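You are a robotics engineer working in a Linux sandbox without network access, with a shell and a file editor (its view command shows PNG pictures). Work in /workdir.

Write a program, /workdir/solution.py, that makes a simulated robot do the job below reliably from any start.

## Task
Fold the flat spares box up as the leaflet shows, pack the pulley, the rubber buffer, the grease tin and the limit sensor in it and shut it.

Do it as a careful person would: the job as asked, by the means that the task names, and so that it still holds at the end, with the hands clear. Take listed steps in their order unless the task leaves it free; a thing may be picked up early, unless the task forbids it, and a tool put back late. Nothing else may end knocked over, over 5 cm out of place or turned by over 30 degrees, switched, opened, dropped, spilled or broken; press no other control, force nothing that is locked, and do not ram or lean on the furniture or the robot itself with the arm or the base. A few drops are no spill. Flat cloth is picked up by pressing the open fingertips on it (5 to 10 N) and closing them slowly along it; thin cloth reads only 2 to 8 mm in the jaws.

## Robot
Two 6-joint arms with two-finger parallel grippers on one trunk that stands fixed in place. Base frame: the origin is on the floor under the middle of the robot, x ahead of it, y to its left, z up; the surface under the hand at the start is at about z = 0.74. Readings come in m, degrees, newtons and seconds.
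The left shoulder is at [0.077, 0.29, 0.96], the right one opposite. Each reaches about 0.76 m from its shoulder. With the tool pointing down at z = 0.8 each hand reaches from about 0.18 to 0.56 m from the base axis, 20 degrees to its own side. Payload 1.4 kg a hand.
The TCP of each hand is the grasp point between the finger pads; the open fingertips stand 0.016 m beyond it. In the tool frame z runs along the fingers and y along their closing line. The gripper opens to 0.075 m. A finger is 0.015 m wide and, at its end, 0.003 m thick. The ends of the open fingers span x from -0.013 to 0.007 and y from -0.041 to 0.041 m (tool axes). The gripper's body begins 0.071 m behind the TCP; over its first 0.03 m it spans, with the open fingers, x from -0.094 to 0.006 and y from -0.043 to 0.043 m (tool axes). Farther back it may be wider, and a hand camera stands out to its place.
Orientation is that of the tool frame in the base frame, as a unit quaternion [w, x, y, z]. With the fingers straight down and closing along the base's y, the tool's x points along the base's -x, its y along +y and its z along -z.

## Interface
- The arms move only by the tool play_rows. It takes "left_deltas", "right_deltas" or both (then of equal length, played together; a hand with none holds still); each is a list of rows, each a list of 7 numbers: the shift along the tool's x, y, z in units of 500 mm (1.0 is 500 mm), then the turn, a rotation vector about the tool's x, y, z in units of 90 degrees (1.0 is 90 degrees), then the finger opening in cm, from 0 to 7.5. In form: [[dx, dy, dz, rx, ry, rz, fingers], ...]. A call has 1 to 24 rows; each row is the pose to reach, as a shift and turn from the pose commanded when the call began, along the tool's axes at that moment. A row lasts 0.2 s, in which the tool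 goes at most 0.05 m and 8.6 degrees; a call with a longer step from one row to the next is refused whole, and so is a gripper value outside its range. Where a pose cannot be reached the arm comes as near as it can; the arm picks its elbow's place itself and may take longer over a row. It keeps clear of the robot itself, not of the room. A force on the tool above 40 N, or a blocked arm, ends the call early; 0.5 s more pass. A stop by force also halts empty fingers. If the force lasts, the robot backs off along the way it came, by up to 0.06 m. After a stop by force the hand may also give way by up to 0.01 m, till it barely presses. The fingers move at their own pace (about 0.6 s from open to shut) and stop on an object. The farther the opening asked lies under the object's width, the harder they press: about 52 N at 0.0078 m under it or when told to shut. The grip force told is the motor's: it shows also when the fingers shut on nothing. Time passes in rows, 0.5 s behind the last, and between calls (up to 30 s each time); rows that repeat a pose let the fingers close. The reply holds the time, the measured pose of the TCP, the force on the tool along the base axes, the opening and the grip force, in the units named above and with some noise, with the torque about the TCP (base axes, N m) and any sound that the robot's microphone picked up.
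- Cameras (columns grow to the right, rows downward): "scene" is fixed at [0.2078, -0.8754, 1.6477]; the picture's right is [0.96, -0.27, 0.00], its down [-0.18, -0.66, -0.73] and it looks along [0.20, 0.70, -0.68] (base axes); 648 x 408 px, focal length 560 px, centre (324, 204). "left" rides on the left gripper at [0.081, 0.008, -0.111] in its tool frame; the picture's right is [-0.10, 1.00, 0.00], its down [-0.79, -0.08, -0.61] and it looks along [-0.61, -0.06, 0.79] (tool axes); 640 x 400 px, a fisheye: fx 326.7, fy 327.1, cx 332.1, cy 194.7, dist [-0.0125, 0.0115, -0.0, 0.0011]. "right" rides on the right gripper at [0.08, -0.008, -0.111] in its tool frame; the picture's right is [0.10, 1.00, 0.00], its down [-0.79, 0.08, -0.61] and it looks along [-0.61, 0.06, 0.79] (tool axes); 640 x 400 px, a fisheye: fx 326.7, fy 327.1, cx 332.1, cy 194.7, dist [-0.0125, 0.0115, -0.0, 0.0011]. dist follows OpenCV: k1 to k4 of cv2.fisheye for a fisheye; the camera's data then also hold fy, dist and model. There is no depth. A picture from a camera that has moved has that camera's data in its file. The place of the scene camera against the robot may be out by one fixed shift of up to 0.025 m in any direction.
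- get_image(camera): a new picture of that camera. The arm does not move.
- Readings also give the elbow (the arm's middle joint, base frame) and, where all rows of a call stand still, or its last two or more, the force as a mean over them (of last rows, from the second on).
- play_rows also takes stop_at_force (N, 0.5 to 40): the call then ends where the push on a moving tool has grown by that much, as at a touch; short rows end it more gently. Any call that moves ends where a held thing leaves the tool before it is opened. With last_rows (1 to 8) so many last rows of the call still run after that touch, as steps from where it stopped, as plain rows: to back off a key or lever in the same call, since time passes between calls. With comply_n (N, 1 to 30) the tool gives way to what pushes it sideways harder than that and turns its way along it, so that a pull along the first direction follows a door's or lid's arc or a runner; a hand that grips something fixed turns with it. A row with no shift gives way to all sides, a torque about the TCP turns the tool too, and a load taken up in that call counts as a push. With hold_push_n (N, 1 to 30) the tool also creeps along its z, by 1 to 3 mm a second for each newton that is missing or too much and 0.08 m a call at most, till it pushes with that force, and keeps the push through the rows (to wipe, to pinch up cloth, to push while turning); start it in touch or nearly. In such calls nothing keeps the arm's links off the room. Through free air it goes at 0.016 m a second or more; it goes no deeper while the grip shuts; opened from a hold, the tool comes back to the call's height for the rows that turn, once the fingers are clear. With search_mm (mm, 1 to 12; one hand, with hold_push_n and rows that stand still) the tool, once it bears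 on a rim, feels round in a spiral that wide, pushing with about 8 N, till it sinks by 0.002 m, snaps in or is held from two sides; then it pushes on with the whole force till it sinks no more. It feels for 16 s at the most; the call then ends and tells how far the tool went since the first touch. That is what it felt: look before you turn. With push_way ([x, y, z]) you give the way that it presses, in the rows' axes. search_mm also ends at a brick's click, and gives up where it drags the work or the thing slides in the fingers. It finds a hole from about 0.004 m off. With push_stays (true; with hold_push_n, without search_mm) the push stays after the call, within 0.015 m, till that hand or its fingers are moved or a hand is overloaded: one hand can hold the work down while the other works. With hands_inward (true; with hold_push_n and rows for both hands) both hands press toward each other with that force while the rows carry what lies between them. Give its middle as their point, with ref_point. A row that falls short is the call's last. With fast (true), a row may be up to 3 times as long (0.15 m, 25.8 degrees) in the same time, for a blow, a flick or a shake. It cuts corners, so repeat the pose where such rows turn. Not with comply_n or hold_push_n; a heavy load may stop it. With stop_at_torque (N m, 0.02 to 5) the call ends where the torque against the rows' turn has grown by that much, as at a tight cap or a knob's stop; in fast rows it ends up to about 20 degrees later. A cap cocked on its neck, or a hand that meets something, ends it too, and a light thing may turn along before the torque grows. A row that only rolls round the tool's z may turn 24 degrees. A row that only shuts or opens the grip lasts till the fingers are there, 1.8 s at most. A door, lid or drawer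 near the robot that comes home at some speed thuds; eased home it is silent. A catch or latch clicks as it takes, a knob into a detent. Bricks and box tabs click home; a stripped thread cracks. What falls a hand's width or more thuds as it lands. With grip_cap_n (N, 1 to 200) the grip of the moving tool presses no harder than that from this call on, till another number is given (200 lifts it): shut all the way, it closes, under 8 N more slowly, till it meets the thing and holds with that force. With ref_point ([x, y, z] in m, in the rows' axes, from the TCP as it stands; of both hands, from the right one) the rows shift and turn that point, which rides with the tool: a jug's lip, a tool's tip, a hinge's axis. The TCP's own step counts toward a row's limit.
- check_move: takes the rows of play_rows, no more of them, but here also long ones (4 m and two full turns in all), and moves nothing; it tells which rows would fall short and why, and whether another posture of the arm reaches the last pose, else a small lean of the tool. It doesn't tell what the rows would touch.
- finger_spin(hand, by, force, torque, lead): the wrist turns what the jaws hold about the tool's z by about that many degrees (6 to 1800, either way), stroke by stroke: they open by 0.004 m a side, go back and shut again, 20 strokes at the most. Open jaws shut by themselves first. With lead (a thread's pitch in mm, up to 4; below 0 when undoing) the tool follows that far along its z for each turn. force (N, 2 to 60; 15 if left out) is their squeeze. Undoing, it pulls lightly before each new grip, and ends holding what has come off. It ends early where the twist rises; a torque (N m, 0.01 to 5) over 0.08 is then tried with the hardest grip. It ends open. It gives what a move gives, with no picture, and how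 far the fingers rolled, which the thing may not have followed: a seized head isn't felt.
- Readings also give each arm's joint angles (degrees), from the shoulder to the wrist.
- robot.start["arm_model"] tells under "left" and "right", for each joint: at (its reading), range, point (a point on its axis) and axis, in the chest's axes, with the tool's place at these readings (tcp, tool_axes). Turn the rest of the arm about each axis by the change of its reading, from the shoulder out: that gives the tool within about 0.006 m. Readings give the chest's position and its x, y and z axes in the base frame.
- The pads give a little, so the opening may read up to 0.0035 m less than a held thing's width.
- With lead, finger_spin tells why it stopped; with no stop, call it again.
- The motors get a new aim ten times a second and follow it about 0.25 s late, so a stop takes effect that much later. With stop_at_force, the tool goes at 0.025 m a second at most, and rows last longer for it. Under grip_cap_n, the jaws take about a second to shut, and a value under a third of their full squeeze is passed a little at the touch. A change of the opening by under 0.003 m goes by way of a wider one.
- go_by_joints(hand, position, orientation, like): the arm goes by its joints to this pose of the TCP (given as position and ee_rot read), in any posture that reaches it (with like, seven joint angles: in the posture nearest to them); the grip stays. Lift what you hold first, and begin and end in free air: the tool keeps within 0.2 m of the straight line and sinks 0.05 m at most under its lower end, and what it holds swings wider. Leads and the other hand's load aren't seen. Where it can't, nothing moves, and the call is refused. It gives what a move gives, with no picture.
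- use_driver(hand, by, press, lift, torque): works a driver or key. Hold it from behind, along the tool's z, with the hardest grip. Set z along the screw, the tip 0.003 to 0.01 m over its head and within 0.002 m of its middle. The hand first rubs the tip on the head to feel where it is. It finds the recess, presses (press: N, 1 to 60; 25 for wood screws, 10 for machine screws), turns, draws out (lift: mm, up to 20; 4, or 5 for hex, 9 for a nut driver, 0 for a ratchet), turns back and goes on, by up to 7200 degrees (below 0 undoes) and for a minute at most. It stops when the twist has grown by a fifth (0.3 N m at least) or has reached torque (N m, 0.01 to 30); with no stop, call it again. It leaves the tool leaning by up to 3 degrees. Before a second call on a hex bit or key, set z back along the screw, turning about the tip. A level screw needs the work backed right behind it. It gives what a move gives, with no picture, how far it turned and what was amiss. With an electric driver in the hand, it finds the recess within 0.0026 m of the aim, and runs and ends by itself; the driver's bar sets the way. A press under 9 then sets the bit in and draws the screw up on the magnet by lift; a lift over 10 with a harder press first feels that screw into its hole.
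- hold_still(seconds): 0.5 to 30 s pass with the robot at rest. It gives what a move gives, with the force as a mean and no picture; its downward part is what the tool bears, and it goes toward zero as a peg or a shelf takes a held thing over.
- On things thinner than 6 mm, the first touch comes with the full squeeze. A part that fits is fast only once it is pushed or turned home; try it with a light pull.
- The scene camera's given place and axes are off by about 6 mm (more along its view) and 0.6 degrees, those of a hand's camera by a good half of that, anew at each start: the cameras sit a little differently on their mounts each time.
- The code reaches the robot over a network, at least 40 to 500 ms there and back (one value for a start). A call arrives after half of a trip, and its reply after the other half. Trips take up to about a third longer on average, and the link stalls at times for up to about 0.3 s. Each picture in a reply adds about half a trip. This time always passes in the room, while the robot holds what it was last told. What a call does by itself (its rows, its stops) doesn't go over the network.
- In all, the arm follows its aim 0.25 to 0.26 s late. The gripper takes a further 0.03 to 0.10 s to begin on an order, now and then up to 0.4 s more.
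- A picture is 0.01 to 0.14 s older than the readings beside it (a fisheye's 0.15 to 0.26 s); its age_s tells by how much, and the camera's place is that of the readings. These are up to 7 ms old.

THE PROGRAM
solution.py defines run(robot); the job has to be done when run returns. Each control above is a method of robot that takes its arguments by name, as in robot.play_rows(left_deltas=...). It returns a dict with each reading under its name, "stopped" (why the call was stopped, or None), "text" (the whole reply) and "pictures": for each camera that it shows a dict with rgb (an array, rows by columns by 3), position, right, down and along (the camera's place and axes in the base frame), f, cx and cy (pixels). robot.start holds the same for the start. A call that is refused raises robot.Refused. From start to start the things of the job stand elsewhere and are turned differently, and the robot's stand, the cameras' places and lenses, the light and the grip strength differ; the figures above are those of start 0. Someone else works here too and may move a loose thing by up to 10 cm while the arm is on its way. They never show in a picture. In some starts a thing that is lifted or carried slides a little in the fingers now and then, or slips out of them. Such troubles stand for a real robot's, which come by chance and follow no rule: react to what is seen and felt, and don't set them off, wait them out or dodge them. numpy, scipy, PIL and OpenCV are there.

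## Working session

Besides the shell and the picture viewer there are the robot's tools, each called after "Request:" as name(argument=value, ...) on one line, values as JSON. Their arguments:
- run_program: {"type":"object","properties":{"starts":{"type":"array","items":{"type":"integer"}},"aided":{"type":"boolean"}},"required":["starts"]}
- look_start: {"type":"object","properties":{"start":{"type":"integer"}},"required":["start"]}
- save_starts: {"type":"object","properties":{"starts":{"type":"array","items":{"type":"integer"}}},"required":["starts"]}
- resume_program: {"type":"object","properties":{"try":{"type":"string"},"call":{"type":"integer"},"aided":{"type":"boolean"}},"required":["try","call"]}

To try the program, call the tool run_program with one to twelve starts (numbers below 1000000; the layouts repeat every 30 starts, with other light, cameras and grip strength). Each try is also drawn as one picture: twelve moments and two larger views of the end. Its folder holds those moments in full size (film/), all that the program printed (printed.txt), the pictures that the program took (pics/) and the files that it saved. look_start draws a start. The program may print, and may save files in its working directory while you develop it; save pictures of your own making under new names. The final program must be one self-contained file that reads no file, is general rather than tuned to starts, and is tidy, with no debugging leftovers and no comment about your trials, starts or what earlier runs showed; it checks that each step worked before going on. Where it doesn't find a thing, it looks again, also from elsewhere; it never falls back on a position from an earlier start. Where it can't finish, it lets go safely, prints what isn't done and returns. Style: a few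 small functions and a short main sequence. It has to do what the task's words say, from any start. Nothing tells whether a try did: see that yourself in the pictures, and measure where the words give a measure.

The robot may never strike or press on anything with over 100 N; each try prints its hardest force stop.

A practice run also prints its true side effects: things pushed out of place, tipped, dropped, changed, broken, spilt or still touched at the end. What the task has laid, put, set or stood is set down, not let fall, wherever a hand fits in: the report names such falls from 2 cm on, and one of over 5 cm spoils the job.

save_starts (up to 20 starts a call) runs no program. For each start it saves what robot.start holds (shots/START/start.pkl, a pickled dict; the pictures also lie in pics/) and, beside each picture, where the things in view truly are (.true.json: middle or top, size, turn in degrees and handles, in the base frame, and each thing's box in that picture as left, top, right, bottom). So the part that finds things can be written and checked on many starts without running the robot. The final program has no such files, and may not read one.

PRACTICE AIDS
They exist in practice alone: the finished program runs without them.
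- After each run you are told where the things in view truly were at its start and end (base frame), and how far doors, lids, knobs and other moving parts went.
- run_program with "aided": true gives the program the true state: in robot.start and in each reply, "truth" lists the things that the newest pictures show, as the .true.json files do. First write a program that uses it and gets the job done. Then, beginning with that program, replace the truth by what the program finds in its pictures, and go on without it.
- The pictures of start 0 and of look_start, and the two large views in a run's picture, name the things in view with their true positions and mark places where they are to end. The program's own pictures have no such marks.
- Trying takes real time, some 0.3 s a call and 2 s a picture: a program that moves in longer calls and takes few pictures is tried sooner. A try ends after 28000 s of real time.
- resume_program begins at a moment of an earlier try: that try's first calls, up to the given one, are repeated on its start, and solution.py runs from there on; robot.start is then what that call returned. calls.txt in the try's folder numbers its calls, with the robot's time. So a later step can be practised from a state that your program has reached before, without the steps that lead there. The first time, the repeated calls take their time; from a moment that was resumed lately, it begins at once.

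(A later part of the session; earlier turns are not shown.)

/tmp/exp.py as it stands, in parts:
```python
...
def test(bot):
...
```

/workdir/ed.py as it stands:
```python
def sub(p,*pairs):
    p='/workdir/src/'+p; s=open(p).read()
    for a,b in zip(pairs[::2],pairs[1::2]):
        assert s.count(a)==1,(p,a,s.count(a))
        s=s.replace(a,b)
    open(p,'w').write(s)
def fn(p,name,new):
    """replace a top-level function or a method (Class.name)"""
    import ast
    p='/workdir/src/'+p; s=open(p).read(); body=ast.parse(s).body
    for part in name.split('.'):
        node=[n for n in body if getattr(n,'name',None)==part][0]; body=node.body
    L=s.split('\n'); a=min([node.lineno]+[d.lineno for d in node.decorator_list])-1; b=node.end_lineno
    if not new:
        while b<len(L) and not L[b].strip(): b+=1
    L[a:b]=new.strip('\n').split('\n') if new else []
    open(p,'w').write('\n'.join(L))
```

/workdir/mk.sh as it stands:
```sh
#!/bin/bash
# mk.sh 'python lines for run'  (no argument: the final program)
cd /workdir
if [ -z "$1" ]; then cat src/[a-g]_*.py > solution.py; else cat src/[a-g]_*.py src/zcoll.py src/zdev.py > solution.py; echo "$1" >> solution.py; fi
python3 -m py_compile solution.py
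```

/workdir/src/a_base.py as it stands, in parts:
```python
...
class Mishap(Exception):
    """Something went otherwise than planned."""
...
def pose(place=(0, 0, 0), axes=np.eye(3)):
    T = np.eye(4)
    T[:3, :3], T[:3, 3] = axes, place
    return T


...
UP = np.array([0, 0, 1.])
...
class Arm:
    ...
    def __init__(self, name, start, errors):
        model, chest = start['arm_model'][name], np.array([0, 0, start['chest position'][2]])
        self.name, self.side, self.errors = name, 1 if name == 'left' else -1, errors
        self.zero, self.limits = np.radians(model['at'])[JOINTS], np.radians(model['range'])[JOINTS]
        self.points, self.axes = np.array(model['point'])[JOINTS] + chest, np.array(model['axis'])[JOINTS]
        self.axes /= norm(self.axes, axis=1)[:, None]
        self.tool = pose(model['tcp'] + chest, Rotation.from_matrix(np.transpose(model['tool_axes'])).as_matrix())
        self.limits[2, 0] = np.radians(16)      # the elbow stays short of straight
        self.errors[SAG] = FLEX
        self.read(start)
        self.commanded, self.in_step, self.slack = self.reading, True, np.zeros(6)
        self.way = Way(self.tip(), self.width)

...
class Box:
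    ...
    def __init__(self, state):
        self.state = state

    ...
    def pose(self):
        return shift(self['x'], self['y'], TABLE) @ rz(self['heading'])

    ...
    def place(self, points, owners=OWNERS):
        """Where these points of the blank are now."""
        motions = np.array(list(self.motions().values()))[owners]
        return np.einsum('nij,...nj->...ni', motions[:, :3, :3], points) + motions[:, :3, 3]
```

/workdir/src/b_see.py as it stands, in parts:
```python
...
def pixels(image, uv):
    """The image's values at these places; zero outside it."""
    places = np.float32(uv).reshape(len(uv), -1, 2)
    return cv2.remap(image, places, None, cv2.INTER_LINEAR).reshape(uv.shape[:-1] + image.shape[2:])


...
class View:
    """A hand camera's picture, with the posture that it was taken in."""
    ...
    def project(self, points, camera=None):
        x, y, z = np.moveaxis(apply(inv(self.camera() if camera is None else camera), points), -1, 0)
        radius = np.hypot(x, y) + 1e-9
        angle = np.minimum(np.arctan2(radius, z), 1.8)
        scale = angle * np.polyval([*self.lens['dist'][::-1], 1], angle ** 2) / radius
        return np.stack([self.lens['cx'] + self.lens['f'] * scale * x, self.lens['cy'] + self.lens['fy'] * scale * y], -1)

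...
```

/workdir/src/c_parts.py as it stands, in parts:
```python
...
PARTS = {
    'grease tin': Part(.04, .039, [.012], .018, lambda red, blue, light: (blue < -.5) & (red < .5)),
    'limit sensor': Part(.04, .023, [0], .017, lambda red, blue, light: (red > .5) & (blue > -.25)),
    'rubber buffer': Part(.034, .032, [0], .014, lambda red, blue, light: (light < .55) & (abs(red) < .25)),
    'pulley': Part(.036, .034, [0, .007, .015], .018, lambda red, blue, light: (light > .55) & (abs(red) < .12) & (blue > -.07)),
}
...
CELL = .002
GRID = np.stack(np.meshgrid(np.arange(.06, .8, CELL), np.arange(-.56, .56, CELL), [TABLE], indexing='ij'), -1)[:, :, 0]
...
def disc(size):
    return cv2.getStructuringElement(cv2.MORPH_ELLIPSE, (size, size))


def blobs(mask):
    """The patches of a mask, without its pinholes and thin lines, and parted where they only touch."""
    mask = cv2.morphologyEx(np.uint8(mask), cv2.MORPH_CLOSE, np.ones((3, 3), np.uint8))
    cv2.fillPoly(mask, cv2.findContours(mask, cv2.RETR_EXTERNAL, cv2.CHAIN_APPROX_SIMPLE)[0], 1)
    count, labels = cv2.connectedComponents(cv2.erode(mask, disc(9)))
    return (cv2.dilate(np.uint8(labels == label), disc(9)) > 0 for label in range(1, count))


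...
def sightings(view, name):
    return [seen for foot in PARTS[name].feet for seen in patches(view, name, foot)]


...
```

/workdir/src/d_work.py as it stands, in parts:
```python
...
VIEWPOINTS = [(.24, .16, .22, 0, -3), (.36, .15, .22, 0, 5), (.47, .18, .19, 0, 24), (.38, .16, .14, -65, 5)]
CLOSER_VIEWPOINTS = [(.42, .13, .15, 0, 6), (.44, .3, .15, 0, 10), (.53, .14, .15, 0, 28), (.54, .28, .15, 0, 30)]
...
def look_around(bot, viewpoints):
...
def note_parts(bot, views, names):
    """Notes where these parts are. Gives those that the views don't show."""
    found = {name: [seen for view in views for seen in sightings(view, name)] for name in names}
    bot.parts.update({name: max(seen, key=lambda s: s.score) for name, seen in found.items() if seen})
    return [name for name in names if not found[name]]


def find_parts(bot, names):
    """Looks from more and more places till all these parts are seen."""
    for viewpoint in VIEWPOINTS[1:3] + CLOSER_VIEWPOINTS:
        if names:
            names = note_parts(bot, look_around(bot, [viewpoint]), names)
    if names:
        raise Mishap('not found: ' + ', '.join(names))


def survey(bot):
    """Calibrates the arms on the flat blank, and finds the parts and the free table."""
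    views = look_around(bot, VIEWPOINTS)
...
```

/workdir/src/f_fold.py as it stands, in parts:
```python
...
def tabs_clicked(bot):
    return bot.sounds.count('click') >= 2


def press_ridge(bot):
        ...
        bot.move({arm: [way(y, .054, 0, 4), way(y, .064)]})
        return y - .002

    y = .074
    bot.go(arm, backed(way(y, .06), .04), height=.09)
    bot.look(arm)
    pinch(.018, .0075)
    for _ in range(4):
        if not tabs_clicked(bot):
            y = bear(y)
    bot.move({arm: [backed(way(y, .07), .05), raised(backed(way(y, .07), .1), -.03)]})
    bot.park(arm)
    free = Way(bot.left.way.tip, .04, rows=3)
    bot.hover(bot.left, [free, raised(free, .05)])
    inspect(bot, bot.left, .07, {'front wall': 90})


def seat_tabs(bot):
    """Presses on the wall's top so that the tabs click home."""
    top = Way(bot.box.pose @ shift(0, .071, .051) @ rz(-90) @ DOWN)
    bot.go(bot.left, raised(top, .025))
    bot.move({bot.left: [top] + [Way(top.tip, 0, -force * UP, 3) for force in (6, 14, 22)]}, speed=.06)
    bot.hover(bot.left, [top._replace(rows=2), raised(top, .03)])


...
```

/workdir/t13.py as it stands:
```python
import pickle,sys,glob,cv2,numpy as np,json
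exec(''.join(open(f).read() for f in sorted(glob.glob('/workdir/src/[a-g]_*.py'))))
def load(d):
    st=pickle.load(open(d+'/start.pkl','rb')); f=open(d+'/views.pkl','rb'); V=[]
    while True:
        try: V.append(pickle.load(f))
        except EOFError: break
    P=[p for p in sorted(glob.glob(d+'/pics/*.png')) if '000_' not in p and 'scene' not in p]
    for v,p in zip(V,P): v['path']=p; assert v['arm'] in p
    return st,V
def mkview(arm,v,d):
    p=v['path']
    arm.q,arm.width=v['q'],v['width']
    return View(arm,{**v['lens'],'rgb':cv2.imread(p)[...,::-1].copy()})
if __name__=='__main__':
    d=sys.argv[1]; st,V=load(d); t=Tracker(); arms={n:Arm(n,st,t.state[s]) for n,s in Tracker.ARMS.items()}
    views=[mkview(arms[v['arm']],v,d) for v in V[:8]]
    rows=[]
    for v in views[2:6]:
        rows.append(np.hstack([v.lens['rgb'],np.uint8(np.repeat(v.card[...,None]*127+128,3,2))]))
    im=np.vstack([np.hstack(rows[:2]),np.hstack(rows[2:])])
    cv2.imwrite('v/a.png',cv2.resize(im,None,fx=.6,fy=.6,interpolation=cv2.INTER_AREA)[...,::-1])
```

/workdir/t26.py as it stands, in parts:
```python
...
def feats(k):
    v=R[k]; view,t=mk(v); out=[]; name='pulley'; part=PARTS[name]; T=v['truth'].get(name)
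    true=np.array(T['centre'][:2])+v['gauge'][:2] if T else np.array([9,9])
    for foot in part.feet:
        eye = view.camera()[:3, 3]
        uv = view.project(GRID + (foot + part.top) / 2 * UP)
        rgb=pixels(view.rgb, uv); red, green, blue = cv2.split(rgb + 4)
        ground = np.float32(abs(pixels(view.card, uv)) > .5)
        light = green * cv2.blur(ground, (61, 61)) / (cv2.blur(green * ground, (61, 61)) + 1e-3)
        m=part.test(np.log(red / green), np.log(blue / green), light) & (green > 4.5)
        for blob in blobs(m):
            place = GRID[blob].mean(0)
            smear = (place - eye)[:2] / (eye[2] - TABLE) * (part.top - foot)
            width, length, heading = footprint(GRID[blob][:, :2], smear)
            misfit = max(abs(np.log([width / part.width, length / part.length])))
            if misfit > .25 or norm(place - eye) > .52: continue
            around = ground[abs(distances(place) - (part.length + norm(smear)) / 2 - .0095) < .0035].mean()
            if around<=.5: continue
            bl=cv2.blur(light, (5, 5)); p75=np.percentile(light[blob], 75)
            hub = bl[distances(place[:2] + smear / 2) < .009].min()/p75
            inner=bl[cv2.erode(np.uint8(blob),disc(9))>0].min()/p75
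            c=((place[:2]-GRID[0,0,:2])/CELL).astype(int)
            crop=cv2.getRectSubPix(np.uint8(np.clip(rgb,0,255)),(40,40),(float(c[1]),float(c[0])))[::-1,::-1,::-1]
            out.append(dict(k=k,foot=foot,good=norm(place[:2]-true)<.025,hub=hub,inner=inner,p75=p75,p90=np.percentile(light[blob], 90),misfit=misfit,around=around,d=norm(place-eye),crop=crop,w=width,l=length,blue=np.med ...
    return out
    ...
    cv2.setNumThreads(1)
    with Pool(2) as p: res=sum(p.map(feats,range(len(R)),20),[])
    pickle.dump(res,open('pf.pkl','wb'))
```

View /workdir/v/a.png

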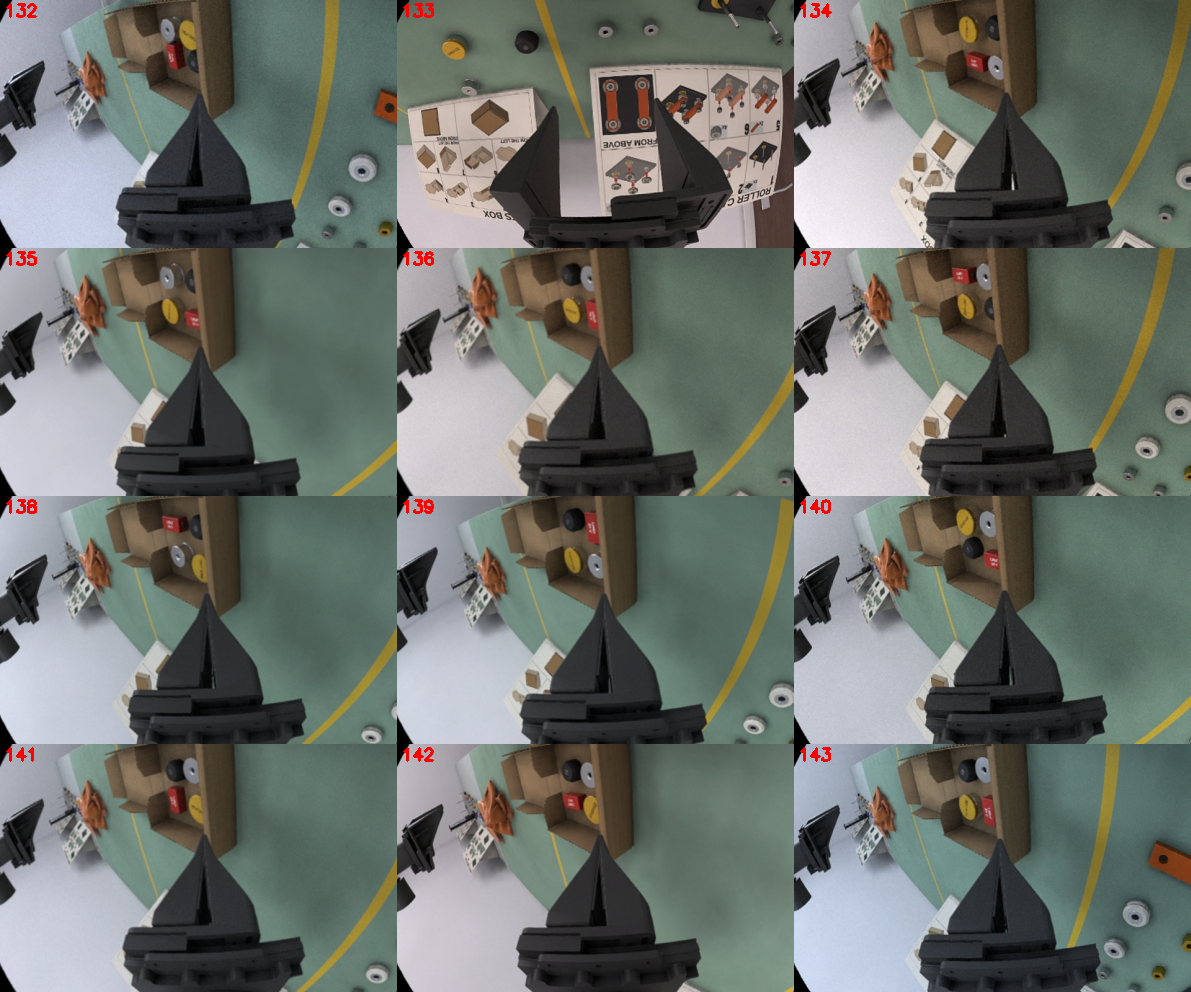

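View /workdir/v/b.png

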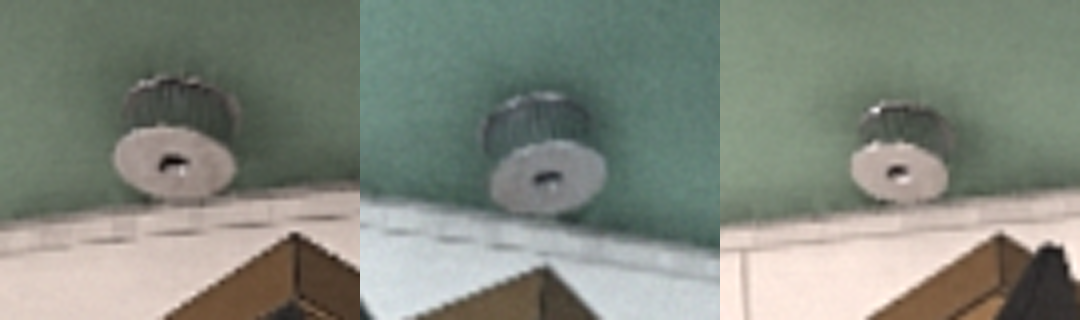

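Request:
run_program(starts=[133,130], aided=true)

```text
start 133: the program ran to its end; ended at 605 s after 335 calls; force stops 0; side effects: none; picture: runs/103_start133/film.png
truly, at the start (base frame, m): flat spares box middle [0.405, -0.009, 0.741], turned -148.0 degrees; pulley middle [0.627, -0.061, 0.749], turned -104.0 degrees; flat spares box inside top [0.406, -0.011, 0.743], turned -148.0 degrees; rubber buffer middle [0.576, 0.189, 0.749], turned 107.0 degrees; grease tin middle [0.548, 0.075, 0.749], turned 103.0 degrees; limit sensor middle [0.654, -0.269, 0.748], turned -115.0 degrees; flat spares box right back ear middle [0.379, -0.144, 0.741], turned to 0.0 degrees (shut 90.0, open 0.0); flat spares box right lid wing middle [0.44, -0.222, 0.741], turned to 0.0 degrees (shut 90.0, open 0.0); flat spares box right side middle [0.325, -0.06, 0.741], turned to -0.0 degrees (shut 90.0, open 0.0); flat spares box back wall middle [0.459, -0.094, 0.741], turned to -0.0 degrees (shut 90.0, open 0.0); flat spares box lid middle [0.51, -0.174, 0.741], turned to 0.0 degrees (shut 90.0, open 0.0); flat spares box inner wall middle [0.323, 0.12, 0.741], turned to 0.0 degrees (shut 90.0, open 0.0); flat spares box wall top middle [0.337, 0.098, 0.741], turned to -0.0 degrees (shut 90.0, open 0.0); flat spares box front wall middle [0.352, 0.075, 0.741], turned to -0.0 degrees (shut 90.0, open 0.0); flat spares box right front ear middle [0.27, 0.026, 0.741], turned to -0.0 degrees (shut 90.0, open 0.0); flat spares box left front ear middle [0.431, 0.128, 0.741], turned to -0.0 degrees (shut 90.0, open 0.0)
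truly, at the end (base frame, m): flat spares box middle [0.333, 0.014, 0.741], turned -178.0 degrees; flat spares box inside top [0.333, 0.013, 0.743], turned -178.0 degrees; orange bridge bar middle [0.35, 0.33, 0.744], turned 0.0 degrees; flat spares box wall top middle [0.331, 0.088, 0.789], turned to 85.0 degrees (shut 90.0, open 0.0); white guide roller middle [0.425, 0.29, 0.746], turned -90.0 degrees; flat spares box front wall middle [0.33, 0.091, 0.765], turned to 89.4 degrees (shut 90.0, open 0.0); flat spares box right front ear middle [0.288, 0.086, 0.765], turned to 89.6 degrees (shut 90.0, open 0.0); flat spares box inner wall middle [0.331, 0.084, 0.766], turned to 94.1 degrees (shut 90.0, open 0.0); flat spares box lid flap middle [0.331, 0.08, 0.767], turned to 86.5 degrees (shut 90.0, open 0.0); flat spares box back wall middle [0.335, -0.063, 0.765], turned to 87.6 degrees (shut 90.0, open 0.0); brass spacer middle [0.425, 0.365, 0.746], turned -90.0 degrees; white guide roller middle [0.5, 0.29, 0.746], turned -90.0 degrees; flat spares box lid middle [0.333, 0.007, 0.787], turned to 93.2 degrees (shut 90.0, open 0.0); brass spacer middle [0.5, 0.365, 0.746], turned -90.0 degrees; flat spares box right lid wing middle [0.267, 0.008, 0.769], turned to 91.6 degrees (shut 90.0, open 0.0); flat spares box right side middle [0.261, 0.012, 0.765], turned to 89.3 degrees (shut 90.0, open 0.0)
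truly, parts that move: flat spares box right back ear turns from 90 (shut) to 0 (open) degrees: 0 at the start, -20.4 to 172 on the way, 89.9 at the end; flat spares box right lid wing turns from 90 (shut) to 0 (open) degrees: 0 at the start, 0 to 172 on the way, 91.6 at the end; flat spares box right side turns from 90 (shut) to 0 (open) degrees: -0 at the start, -0 to 144.3 on the way, 89.3 at the end; flat spares box back wall turns from 90 (shut) to 0 (open) degrees: -0 at the start, -1.7 to 90.5 on the way, 87.6 at the end; flat spares box lid turns from 90 (shut) to 0 (open) degrees: 0 at the start, -0.5 to 93.2 on the way, 93.2 at the end; flat spares box inner wall turns from 90 (shut) to 0 (open) degrees: 0 at the start, -0.3 to 122.4 on the way, 94.1 at the end; flat spares box wall top turns from 90 (shut) to 0 (open) degrees: -0 at the start, -1.3 to 90.7 on the way, 85 at the end; flat spares box front wall turns from 90 (shut) to 0 (open) degrees: -0 at the start, -0.3 to 90.6 on the way, 89.4 at the end

start 130: the program ran to its end; ended at 547 s after 324 calls; force stops 0; side effects: none; picture: runs/103_start130/film.png
truly, at the start (base frame, m): flat spares box middle [0.342, 0.135, 0.741], turned -168.0 degrees; pulley middle [0.595, 0.299, 0.749], turned -13.0 degrees; flat spares box inside top [0.342, 0.133, 0.743], turned -168.0 degrees; rubber buffer middle [0.538, 0.063, 0.749], turned 164.0 degrees; grease tin middle [0.586, -0.035, 0.749], turned -167.0 degrees; limit sensor middle [0.593, -0.137, 0.748], turned -88.0 degrees; flat spares box front wall middle [0.32, 0.233, 0.741], turned to -0.0 degrees (shut 90.0, open 0.0); flat spares box wall top middle [0.314, 0.259, 0.741], turned to -0.0 degrees (shut 90.0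, open 0.0); flat spares box left front ear middle [0.412, 0.255, 0.741], turned to -0.0 degrees (shut 90.0, open 0.0); flat spares box inner wall middle [0.309, 0.285, 0.741], turned to 0.0 degrees (shut 90.0, open 0.0); flat spares box left side middle [0.435, 0.155, 0.741], turned to -0.0 degrees (shut 90.0, open 0.0); orange t-shirt middle [0.46, -0.608, 0.766], its own corners (two of the hem, then the upper outer ends) [[0.405, -0.631, 0.746], [0.431, -0.584, 0.742], [0.469, -0.641, 0.741], [0.459, -0.462, 0.747]], the middle of its top edge [0.5, -0.57, 0.742], 20% lying open; white guide roller middle [0.375, 0.39, 0.746], turned -90.0 degrees; flat spares box right front ear middle [0.227, 0.215, 0.741], turned to -0.0 degrees (shut 90.0, open 0.0); white guide roller middle [0.45, 0.39, 0.746], turned -90.0 degrees; flat spares box right side middle [0.249, 0.114, 0.741], turned to -0.0 degrees (shut 90.0, open 0.0)
truly, at the end (base frame, m): flat spares box middle [0.329, 0.015, 0.741], turned -179.0 degrees; flat spares box inside top [0.329, 0.014, 0.743], turned -179.0 degrees; flat spares box wall top middle [0.327, 0.089, 0.789], turned to 82.2 degrees (shut 90.0, open 0.0); flat spares box front wall middle [0.327, 0.092, 0.765], turned to 89.4 degrees (shut 90.0, open 0.0); flat spares box inner wall middle [0.327, 0.085, 0.766], turned to 96.8 degrees (shut 90.0, open 0.0); flat spares box right front ear middle [0.285, 0.088, 0.765], turned to 89.6 degrees (shut 90.0, open 0.0); flat spares box back wall middle [0.331, -0.062, 0.765], turned to 87.8 degrees (shut 90.0, open 0.0); white guide roller middle [0.375, 0.39, 0.746], turned -90.0 degrees; flat spares box right back ear middle [0.285, -0.059, 0.765], turned to 90.1 degrees (shut 90.0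, open 0.0); orange bridge bar middle [0.3, 0.43, 0.744], turned 0.0 degrees; flat spares box lid middle [0.329, 0.009, 0.786], turned to 94.1 degrees (shut 90.0, open 0.0); white guide roller middle [0.45, 0.39, 0.746], turned -90.0 degrees; flat spares box right side middle [0.257, 0.014, 0.765], turned to 89.5 degrees (shut 90.0, open 0.0); flat spares box right lid wing middle [0.262, 0.01, 0.768], turned to 90.8 degrees (shut 90.0, open 0.0); flat spares box left side middle [0.401, 0.017, 0.765], turned to 89.5 degrees (shut 90.0, open 0.0); brass spacer middle [0.375, 0.465, 0.746], turned -90.0 degrees
truly, parts that move: flat spares box front wall turns from 90 (shut) to 0 (open) degrees: -0 at the start, -0.4 to 92.6 on the way, 89.4 at the end; flat spares box wall top turns from 90 (shut) to 0 (open) degrees: -0 at the start, -0.6 to 86.3 on the way, 82.2 at the end; flat spares box left front ear turns from 90 (shut) to 0 (open) degrees: -0 at the start, -16.9 to 141.2 on the way, 89.6 at the end; flat spares box inner wall turns from 90 (shut) to 0 (open) degrees: 0 at the start, -0.1 to 123.3 on the way, 96.8 at the end; flat spares box left side turns from 90 (shut) to 0 (open) degrees: -0 at the start, -0 to 142.6 on the way, 89.5 at the end; flat spares box right front ear turns from 90 (shut) to 0 (open) degrees: -0 at the start, -22.7 to 134 on the way, 89.6 at the end; flat spares box right side turns from 90 (shut) to 0 (open) degrees: -0 at the start, -0 to 145.1 on the way, 89.5 at the end; flat spares box right lid wing turns from 90 (shut) to 0 (open) degrees: 0 at the start, 0 to 172 on the way, 90.8 at the end
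```

```bash
cd /workdir; ./mk.sh; grep -E "MISHAP|pick|click|UNFIN|DONE" runs/103_*/out.txt | cut -c10-120; cat runs/102_start133/pics/503_left.json | tr -d ' \n' | cut -c1-600; cat > t28.py <<'E'
from t13 import *
np.set_printoptions(precision=3,suppress=True,linewidth=200)
def jview(p):
    j=json.load(open(p[:-4]+'.json')); v=View.__new__(View)
    class A: q=width=0; weight=lambda s,q:0
    View.__init__(v,A(),{**j,'rgb':cv2.imread(p)[...,::-1].copy()})
    T=pose(j['position'],np.array([j['right'],j['down'],j['along']]).T); v.camera=lambda:T
    return v
if __name__=='__main__':
    ims=[]
    for p in sorted(glob.glob('runs/102_start133/pics/*.png'))[-12:]:
        view=jview(p); part=PARTS['pulley']; foot=.015
        print(p[-13:],[(round(s.score,2),s.place[:2]) for s in sightings(view,'pulley')])
        uv = view.project(GRID + (foot + part.top) / 2 * UP)
        rgb=pixels(view.rgb, uv); red, green, blue = cv2.split(rgb + 4)
        ground = np.float32(abs(pixels(view.card, uv)) > .5)
        light = green * cv2.blur(ground, (61, 61)) / (cv2.blur(green * ground, (61, 61)) + 1e-3)
        m=part.test(np.log(red / green), np.log(blue / green), light) & (green > 4.5)
        c=((np.array([.658,.03])-GRID[0,0,:2])/CELL).astype(int); s=np.s_[c[0]-28:c[0]+28,c[1]-28:c[1]+28]
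        b=np.zeros(m.shape,np.uint8)
        for i,x in enumerate(blobs(m)): b[x]=255-i*67%180
        ims.append(np.vstack([cv2.resize(i[::-1,::-1],None,fx=2,fy=2,interpolation=cv2.INTER_NEAREST) for i in [np.uint8(np.clip(rgb[s]*1.5,0,255))[...,::-1],np.uint8(np.repeat(m[s][...,None]*255,3,2)),np.repeat(b[s][...,None],3,2)]]))
    cv2.imwrite('v/a.png',np.hstack(ims))
E
python3 t28.py
```

```text
start130/out.txt:158   ! pinch heard: click, click
start130/out.txt:261 pick grease tin right lean35 w39.7 err [1 1]
start130/out.txt:270 pick limit sensor right lean30 w43.5 err [-1 1]
start130/out.txt:279 pick rubber buffer left lean20 w32.8 err [-1 -8]
start130/out.txt:288 pick pulley left lean20 w32.3 err [0 -7]
start130/out.txt:320 DONE
start133/out.txt:157   ! pinch heard: click, click
start133/out.txt:272 pick limit sensor right lean35 w44.0 err [-4 -6]
start133/out.txt:281 pick pulley right lean35 w33.0 err [-3 -3]
start133/out.txt:290 pick grease tin left lean20 w39.8 err [1 -7]
start133/out.txt:299 pick rubber buffer left lean20 w33.0 err [5 -6]
start133/out.txt:331 DONE
{"position":[0.3975,0.1543,0.9655],"right":[0.0333,0.9968,0.0719],"down":[0.4503,-0.0792,0.8894],"along":[0.8923,0.0027,-0.4515],"f":326.7,"cx":332.1,"cy":194.7,"fy":327.1,"dist":[-0.0125,0.0115,-0.0,0.0011],"model":"fisheye","age_s":0.232}
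/490_left.png []
491_right.png []
/493_left.png []
494_right.png []
/496_left.png []
497_right.png []
/499_left.png []
500_right.png []
/503_left.png []
504_right.png []
/506_left.png []
507_right.png []
```

View /workdir/v/a.png

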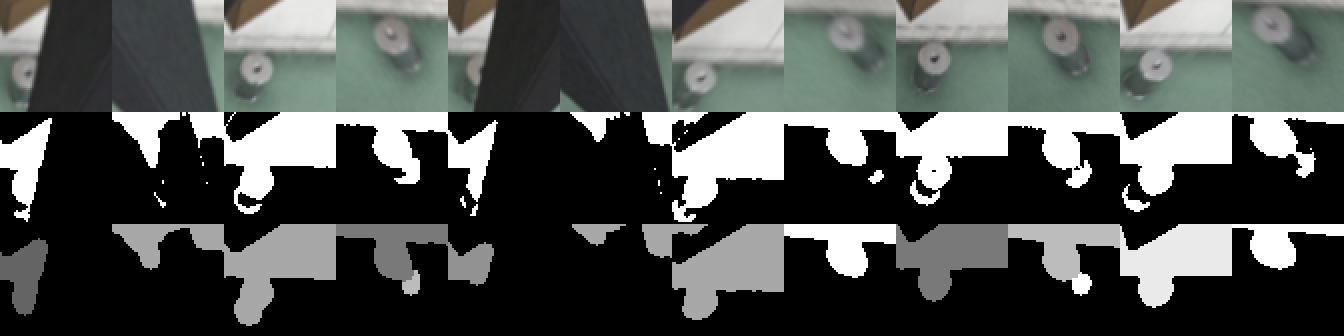

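```bash
cd /workdir; cat > /tmp/x.py <<'E'
from ed import *
fn('c_parts.py','blobs','''
def blobs(mask):
    """The patches of a mask, without its pinholes and thin lines, parted from what they touch or jut out of."""
    mask = cv2.morphologyEx(np.uint8(mask), cv2.MORPH_CLOSE, np.ones((3, 3), np.uint8))
    cv2.fillPoly(mask, cv2.findContours(mask, cv2.RETR_EXTERNAL, cv2.CHAIN_APPROX_SIMPLE)[0], 1)
    mask = cv2.morphologyEx(mask, cv2.MORPH_TOPHAT, np.ones((1, 41), np.uint8))
    count, labels = cv2.connectedComponents(cv2.erode(mask, disc(9)))
    return (cv2.dilate(np.uint8(labels == label), disc(9)) > 0 for label in range(1, count))
''')
E
PYTHONPATH=. python3 /tmp/x.py; python3 t28.py;  time python3 t23.py all | sed 's/np.float64//g' | grep -v "^      (.*0\.40[0-9]*, -0\.0[78]"
```

```text
/490_left.png []
491_right.png []
/493_left.png [(np.float64(0.08), array([0.646, 0.052])), (np.float64(0.15), array([0.641, 0.054]))]
494_right.png [(np.float64(-0.26), array([0.68, 0.03])), (np.float64(-0.13), array([0.676, 0.027]))]
/496_left.png []
497_right.png []
/499_left.png [(np.float64(-0.28), array([0.633, 0.057]))]
500_right.png []
/503_left.png [(np.float64(0.14), array([0.651, 0.048])), (np.float64(-0.03), array([0.653, 0.046]))]
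504_right.png [(np.float64(-0.21), array([0.68 , 0.033])), (np.float64(0.19), array([0.675, 0.031]))]
/506_left.png [(np.float64(-0.16), array([0.646, 0.049]))]
507_right.png [(np.float64(-0.13), array([0.687, 0.043]))]
grease tin close 74 missed [] mean [0.1 0.7] sd [4.9 5.4] max [15.1 16.1]
   far 929 seen 519
   false
      2
      (498, '090_start9', [((0.69), [0.471, -0.018])], None)
      (1004, '098_start8', [((0.76), [0.523, -0.092])], None)
limit sensor close 62 missed [] mean [2.4 0.4] sd [5.6 6.5] max [15.1 17.5]
   far 931 seen 432
   false
      0
rubber buffer close 61 missed [] mean [1. 1.] sd [3.9 6.2] max [12.8 19.5]
   far 932 seen 433
   false
      36
      (581, '091_start21', [((-0.02), [0.431, -0.036])], (0.45))
      (593, '091_start21', [((0.15), [0.436, -0.026])], (0.47))
      (706, '091_start8', [((-0.09), [0.545, -0.056])], None)
      (755, '098_start30', [((-0.05), [0.412, -0.07])], None)
      (798, '098_start32', [((0.33), [0.4, -0.082])], None)
pulley close 65 missed [] mean [ 0.8 -0.2] sd [4.1 4.7] max [ 9.7 12.6]
   far 930 seen 406
   false
      11
      (242, '085_start11', [((0.09), [0.498, 0.315])], (0.73))
      (377, '089_start4', [((-0.28), [0.338, 0.379])], (0.21))
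      (396, '090_start14', [((-0.06), [0.398, 0.281])], (0.73))
      (428, '090_start16', [((0.06), [0.331, 0.312]), ((0.0), [0.403, 0.311])], None)
      (499, '090_start9', [((-0.03), [0.382, 0.381])], None)
      (754, '098_start30', [((0.15), [0.39, 0.291])], None)
      (982, '098_start49', [((-0.36), [0.773, 0.293])], (0.46))
      (1039, '100_start30', [((0.18), [0.392, 0.293])], None)
      (1058, '100_start32', [((-0.15), [0.551, 0.287])], (0.55))
      (1067, '100_start36', [((0.12), [0.505, 0.317])], (0.72))
      (1090, '100_start37', [((-0.25), [0.768, 0.209])], (0.35))
real	1m55.835s
user	3m20.164s
sys	0m24.045s
```

View /workdir/v/a.png

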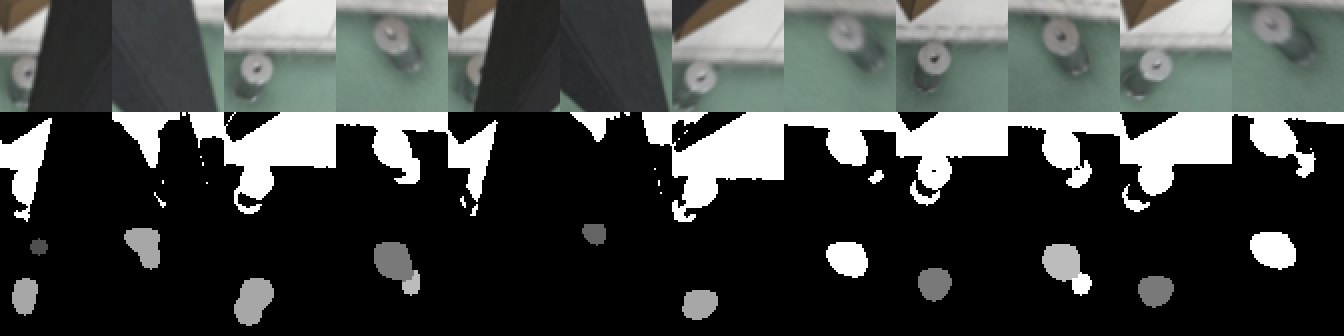

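```bash
cd /workdir; sed -e "s/name='pulley'/name='rubber buffer'/" -e "s/pf.pkl/bf.pkl/" -e "s/inner=bl\[.*/inner=np.median(light[blob])/" -e "s/range(len(R))/[k for k in range(len(R)) if R[k]['i']>=8 or k%3==0]/" t26.py > t29.py; python3 t29.py; python3 - <<'E'
import pickle,numpy as np,cv2
res=pickle.load(open('bf.pkl','rb'))
np.set_printoptions(precision=2,suppress=True,linewidth=200)
for g in (True,False):
    A=[r for r in res if r['good']==g]; print(g,len(A))
    for f in ('inner','p75','blue','red','around'): print('  ',f,np.percentile([r[f] for r in A],[0,1,5,25,50,75,95,99,100]))
cv2.imwrite('v/a.png',np.vstack([np.hstack([cv2.resize(r['crop'],None,fx=2,fy=2) for r in res if r['good']==g][::s][:14]) for g,s in((False,2),(True,20))]))
E
```

```text
True 380
   inner [0.22 0.26 0.3  0.33 0.34 0.35 0.37 0.38 0.45]
   p75 [0.32 0.34 0.36 0.37 0.38 0.39 0.41 0.42 0.52]
   blue [-0.02 -0.02 -0.    0.01  0.01  0.02  0.03  0.03  0.04]
   red [-0.06 -0.05 -0.04 -0.03 -0.02 -0.01 -0.01  0.    0.05]
   around [0.51 0.62 0.72 0.98 1.   1.   1.   1.   1.  ]
False 36
   inner [0.35 0.36 0.41 0.45 0.46 0.47 0.5  0.51 0.51]
   p75 [0.39 0.42 0.47 0.5  0.51 0.52 0.53 0.53 0.53]
   blue [-0.32 -0.32 -0.32 -0.31 -0.3  -0.29 -0.21 -0.    0.01]
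   red [-0.04 -0.03  0.14  0.21  0.21  0.22  0.23  0.24  0.24]
   around [0.54 0.55 0.58 0.87 0.89 0.91 0.95 0.96 0.96]
```

View /workdir/v/a.png

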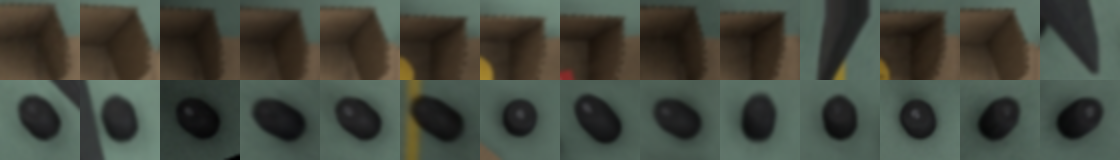

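```bash
cd /workdir; cat > /tmp/x.py <<'E'
from ed import *
sub('c_parts.py',"(light < .55) & (abs(red) < .25))","(light < .55) & (abs(red) < .25) & (blue > -.2))")
fn('d_work.py','find_parts','''
def find_parts(bot, names):
    """Looks from more and more places till all these parts are seen clearly."""
    views, unseen = [], names
    for viewpoint in VIEWPOINTS[1:3] + CLOSER_VIEWPOINTS:
        if unseen or any(bot.parts[name].score < .2 for name in names):
            views += look_around(bot, [viewpoint])
            unseen = note_parts(bot, views, names)
    if unseen:
        raise Mishap('not found: ' + ', '.join(unseen))
''')
sub('f_fold.py','''    if not tabs_clicked(bot):
        seat_tabs(bot)
''','''    if not tabs_clicked(bot):
        seat_tabs(bot)
    if not tabs_clicked(bot):
        print('The inner wall stays down, but its tabs were not heard to click.')
''')
E
PYTHONPATH=. python3 /tmp/x.py; python3 - <<'E'
import pickle,glob
for d in sorted(glob.glob('runs/100_*')+glob.glob('runs/103_*')):
    f=open(d+'/views.pkl','rb'); out=[]; last=None
    while True:
        try: v=pickle.load(f)
        except EOFError: break
        t=v['truth'].get('flat spares box wall top')
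        if t and t['now']>70:
            if last is None or abs(t['now']-last)>.35 or v['tag'] in('slide_box','press_lid'): out.append(f"{v['tag'][:9]}={t['now']:.1f}")
            last=t['now']
    print(d[-8:],*out)
E
```

```text
_start21 press_rid=98.1 inspect=91.7 slide_box=91.7 release_w=90.7 slide_box=90.7 crease_ba=91.1 release_w=89.8 press_lid=89.8
_start30 inspect=87.1 slide_box=87.0 release_w=85.0 slide_box=84.8 crease_ba=84.4 release_w=82.7 press_lid=82.7
_start32 inspect=85.8 slide_box=86.9 release_w=85.2 slide_box=85.0 release_w=83.2 press_lid=83.0
_start36 inspect=83.8 slide_box=87.1 release_w=85.4 slide_box=85.2 release_w=83.2 press_lid=83.0
_start37 inspect=88.8 slide_box=88.8 release_w=87.4 slide_box=87.2 release_w=85.9 press_lid=85.6
_start39 press_rid=98.2 inspect=81.1 slide_box=89.1 release_w=88.4 slide_box=88.4 release_w=87.3 press_lid=87.5
_start42 inspect=82.2 slide_box=84.9 release_w=83.2 slide_box=83.0 release_w=80.9 press_lid=80.7
_start43 inspect=85.4 slide_box=87.2 release_w=85.4 slide_box=85.1 crease_ba=84.7 release_w=83.1 press_lid=82.5
_start44 inspect=86.3 slide_box=86.4 release_w=84.6 slide_box=84.4 release_w=82.5 press_lid=82.3
_start46 press_rid=95.0 inspect=90.2 slide_box=90.2 release_w=89.5 slide_box=89.4 crease_ba=90.0 release_w=88.9 press_lid=89.0
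_start49 press_rid=97.1 inspect=82.2 slide_box=90.4 release_w=89.6 slide_box=89.6 crease_ba=90.0 release_w=89.2 press_lid=89.1
0_start8 inspect=79.0 slide_box=84.3 release_w=82.5 slide_box=82.3 release_w=80.5 press_lid=80.3
start130 inspect=78.8 slide_box=86.3 release_w=84.6 slide_box=84.5 crease_ba=84.1 release_w=82.5 press_lid=82.2
start133 inspect=88.7 slide_box=88.7 release_w=87.1 slide_box=86.9 release_w=85.3 press_lid=85.0
```

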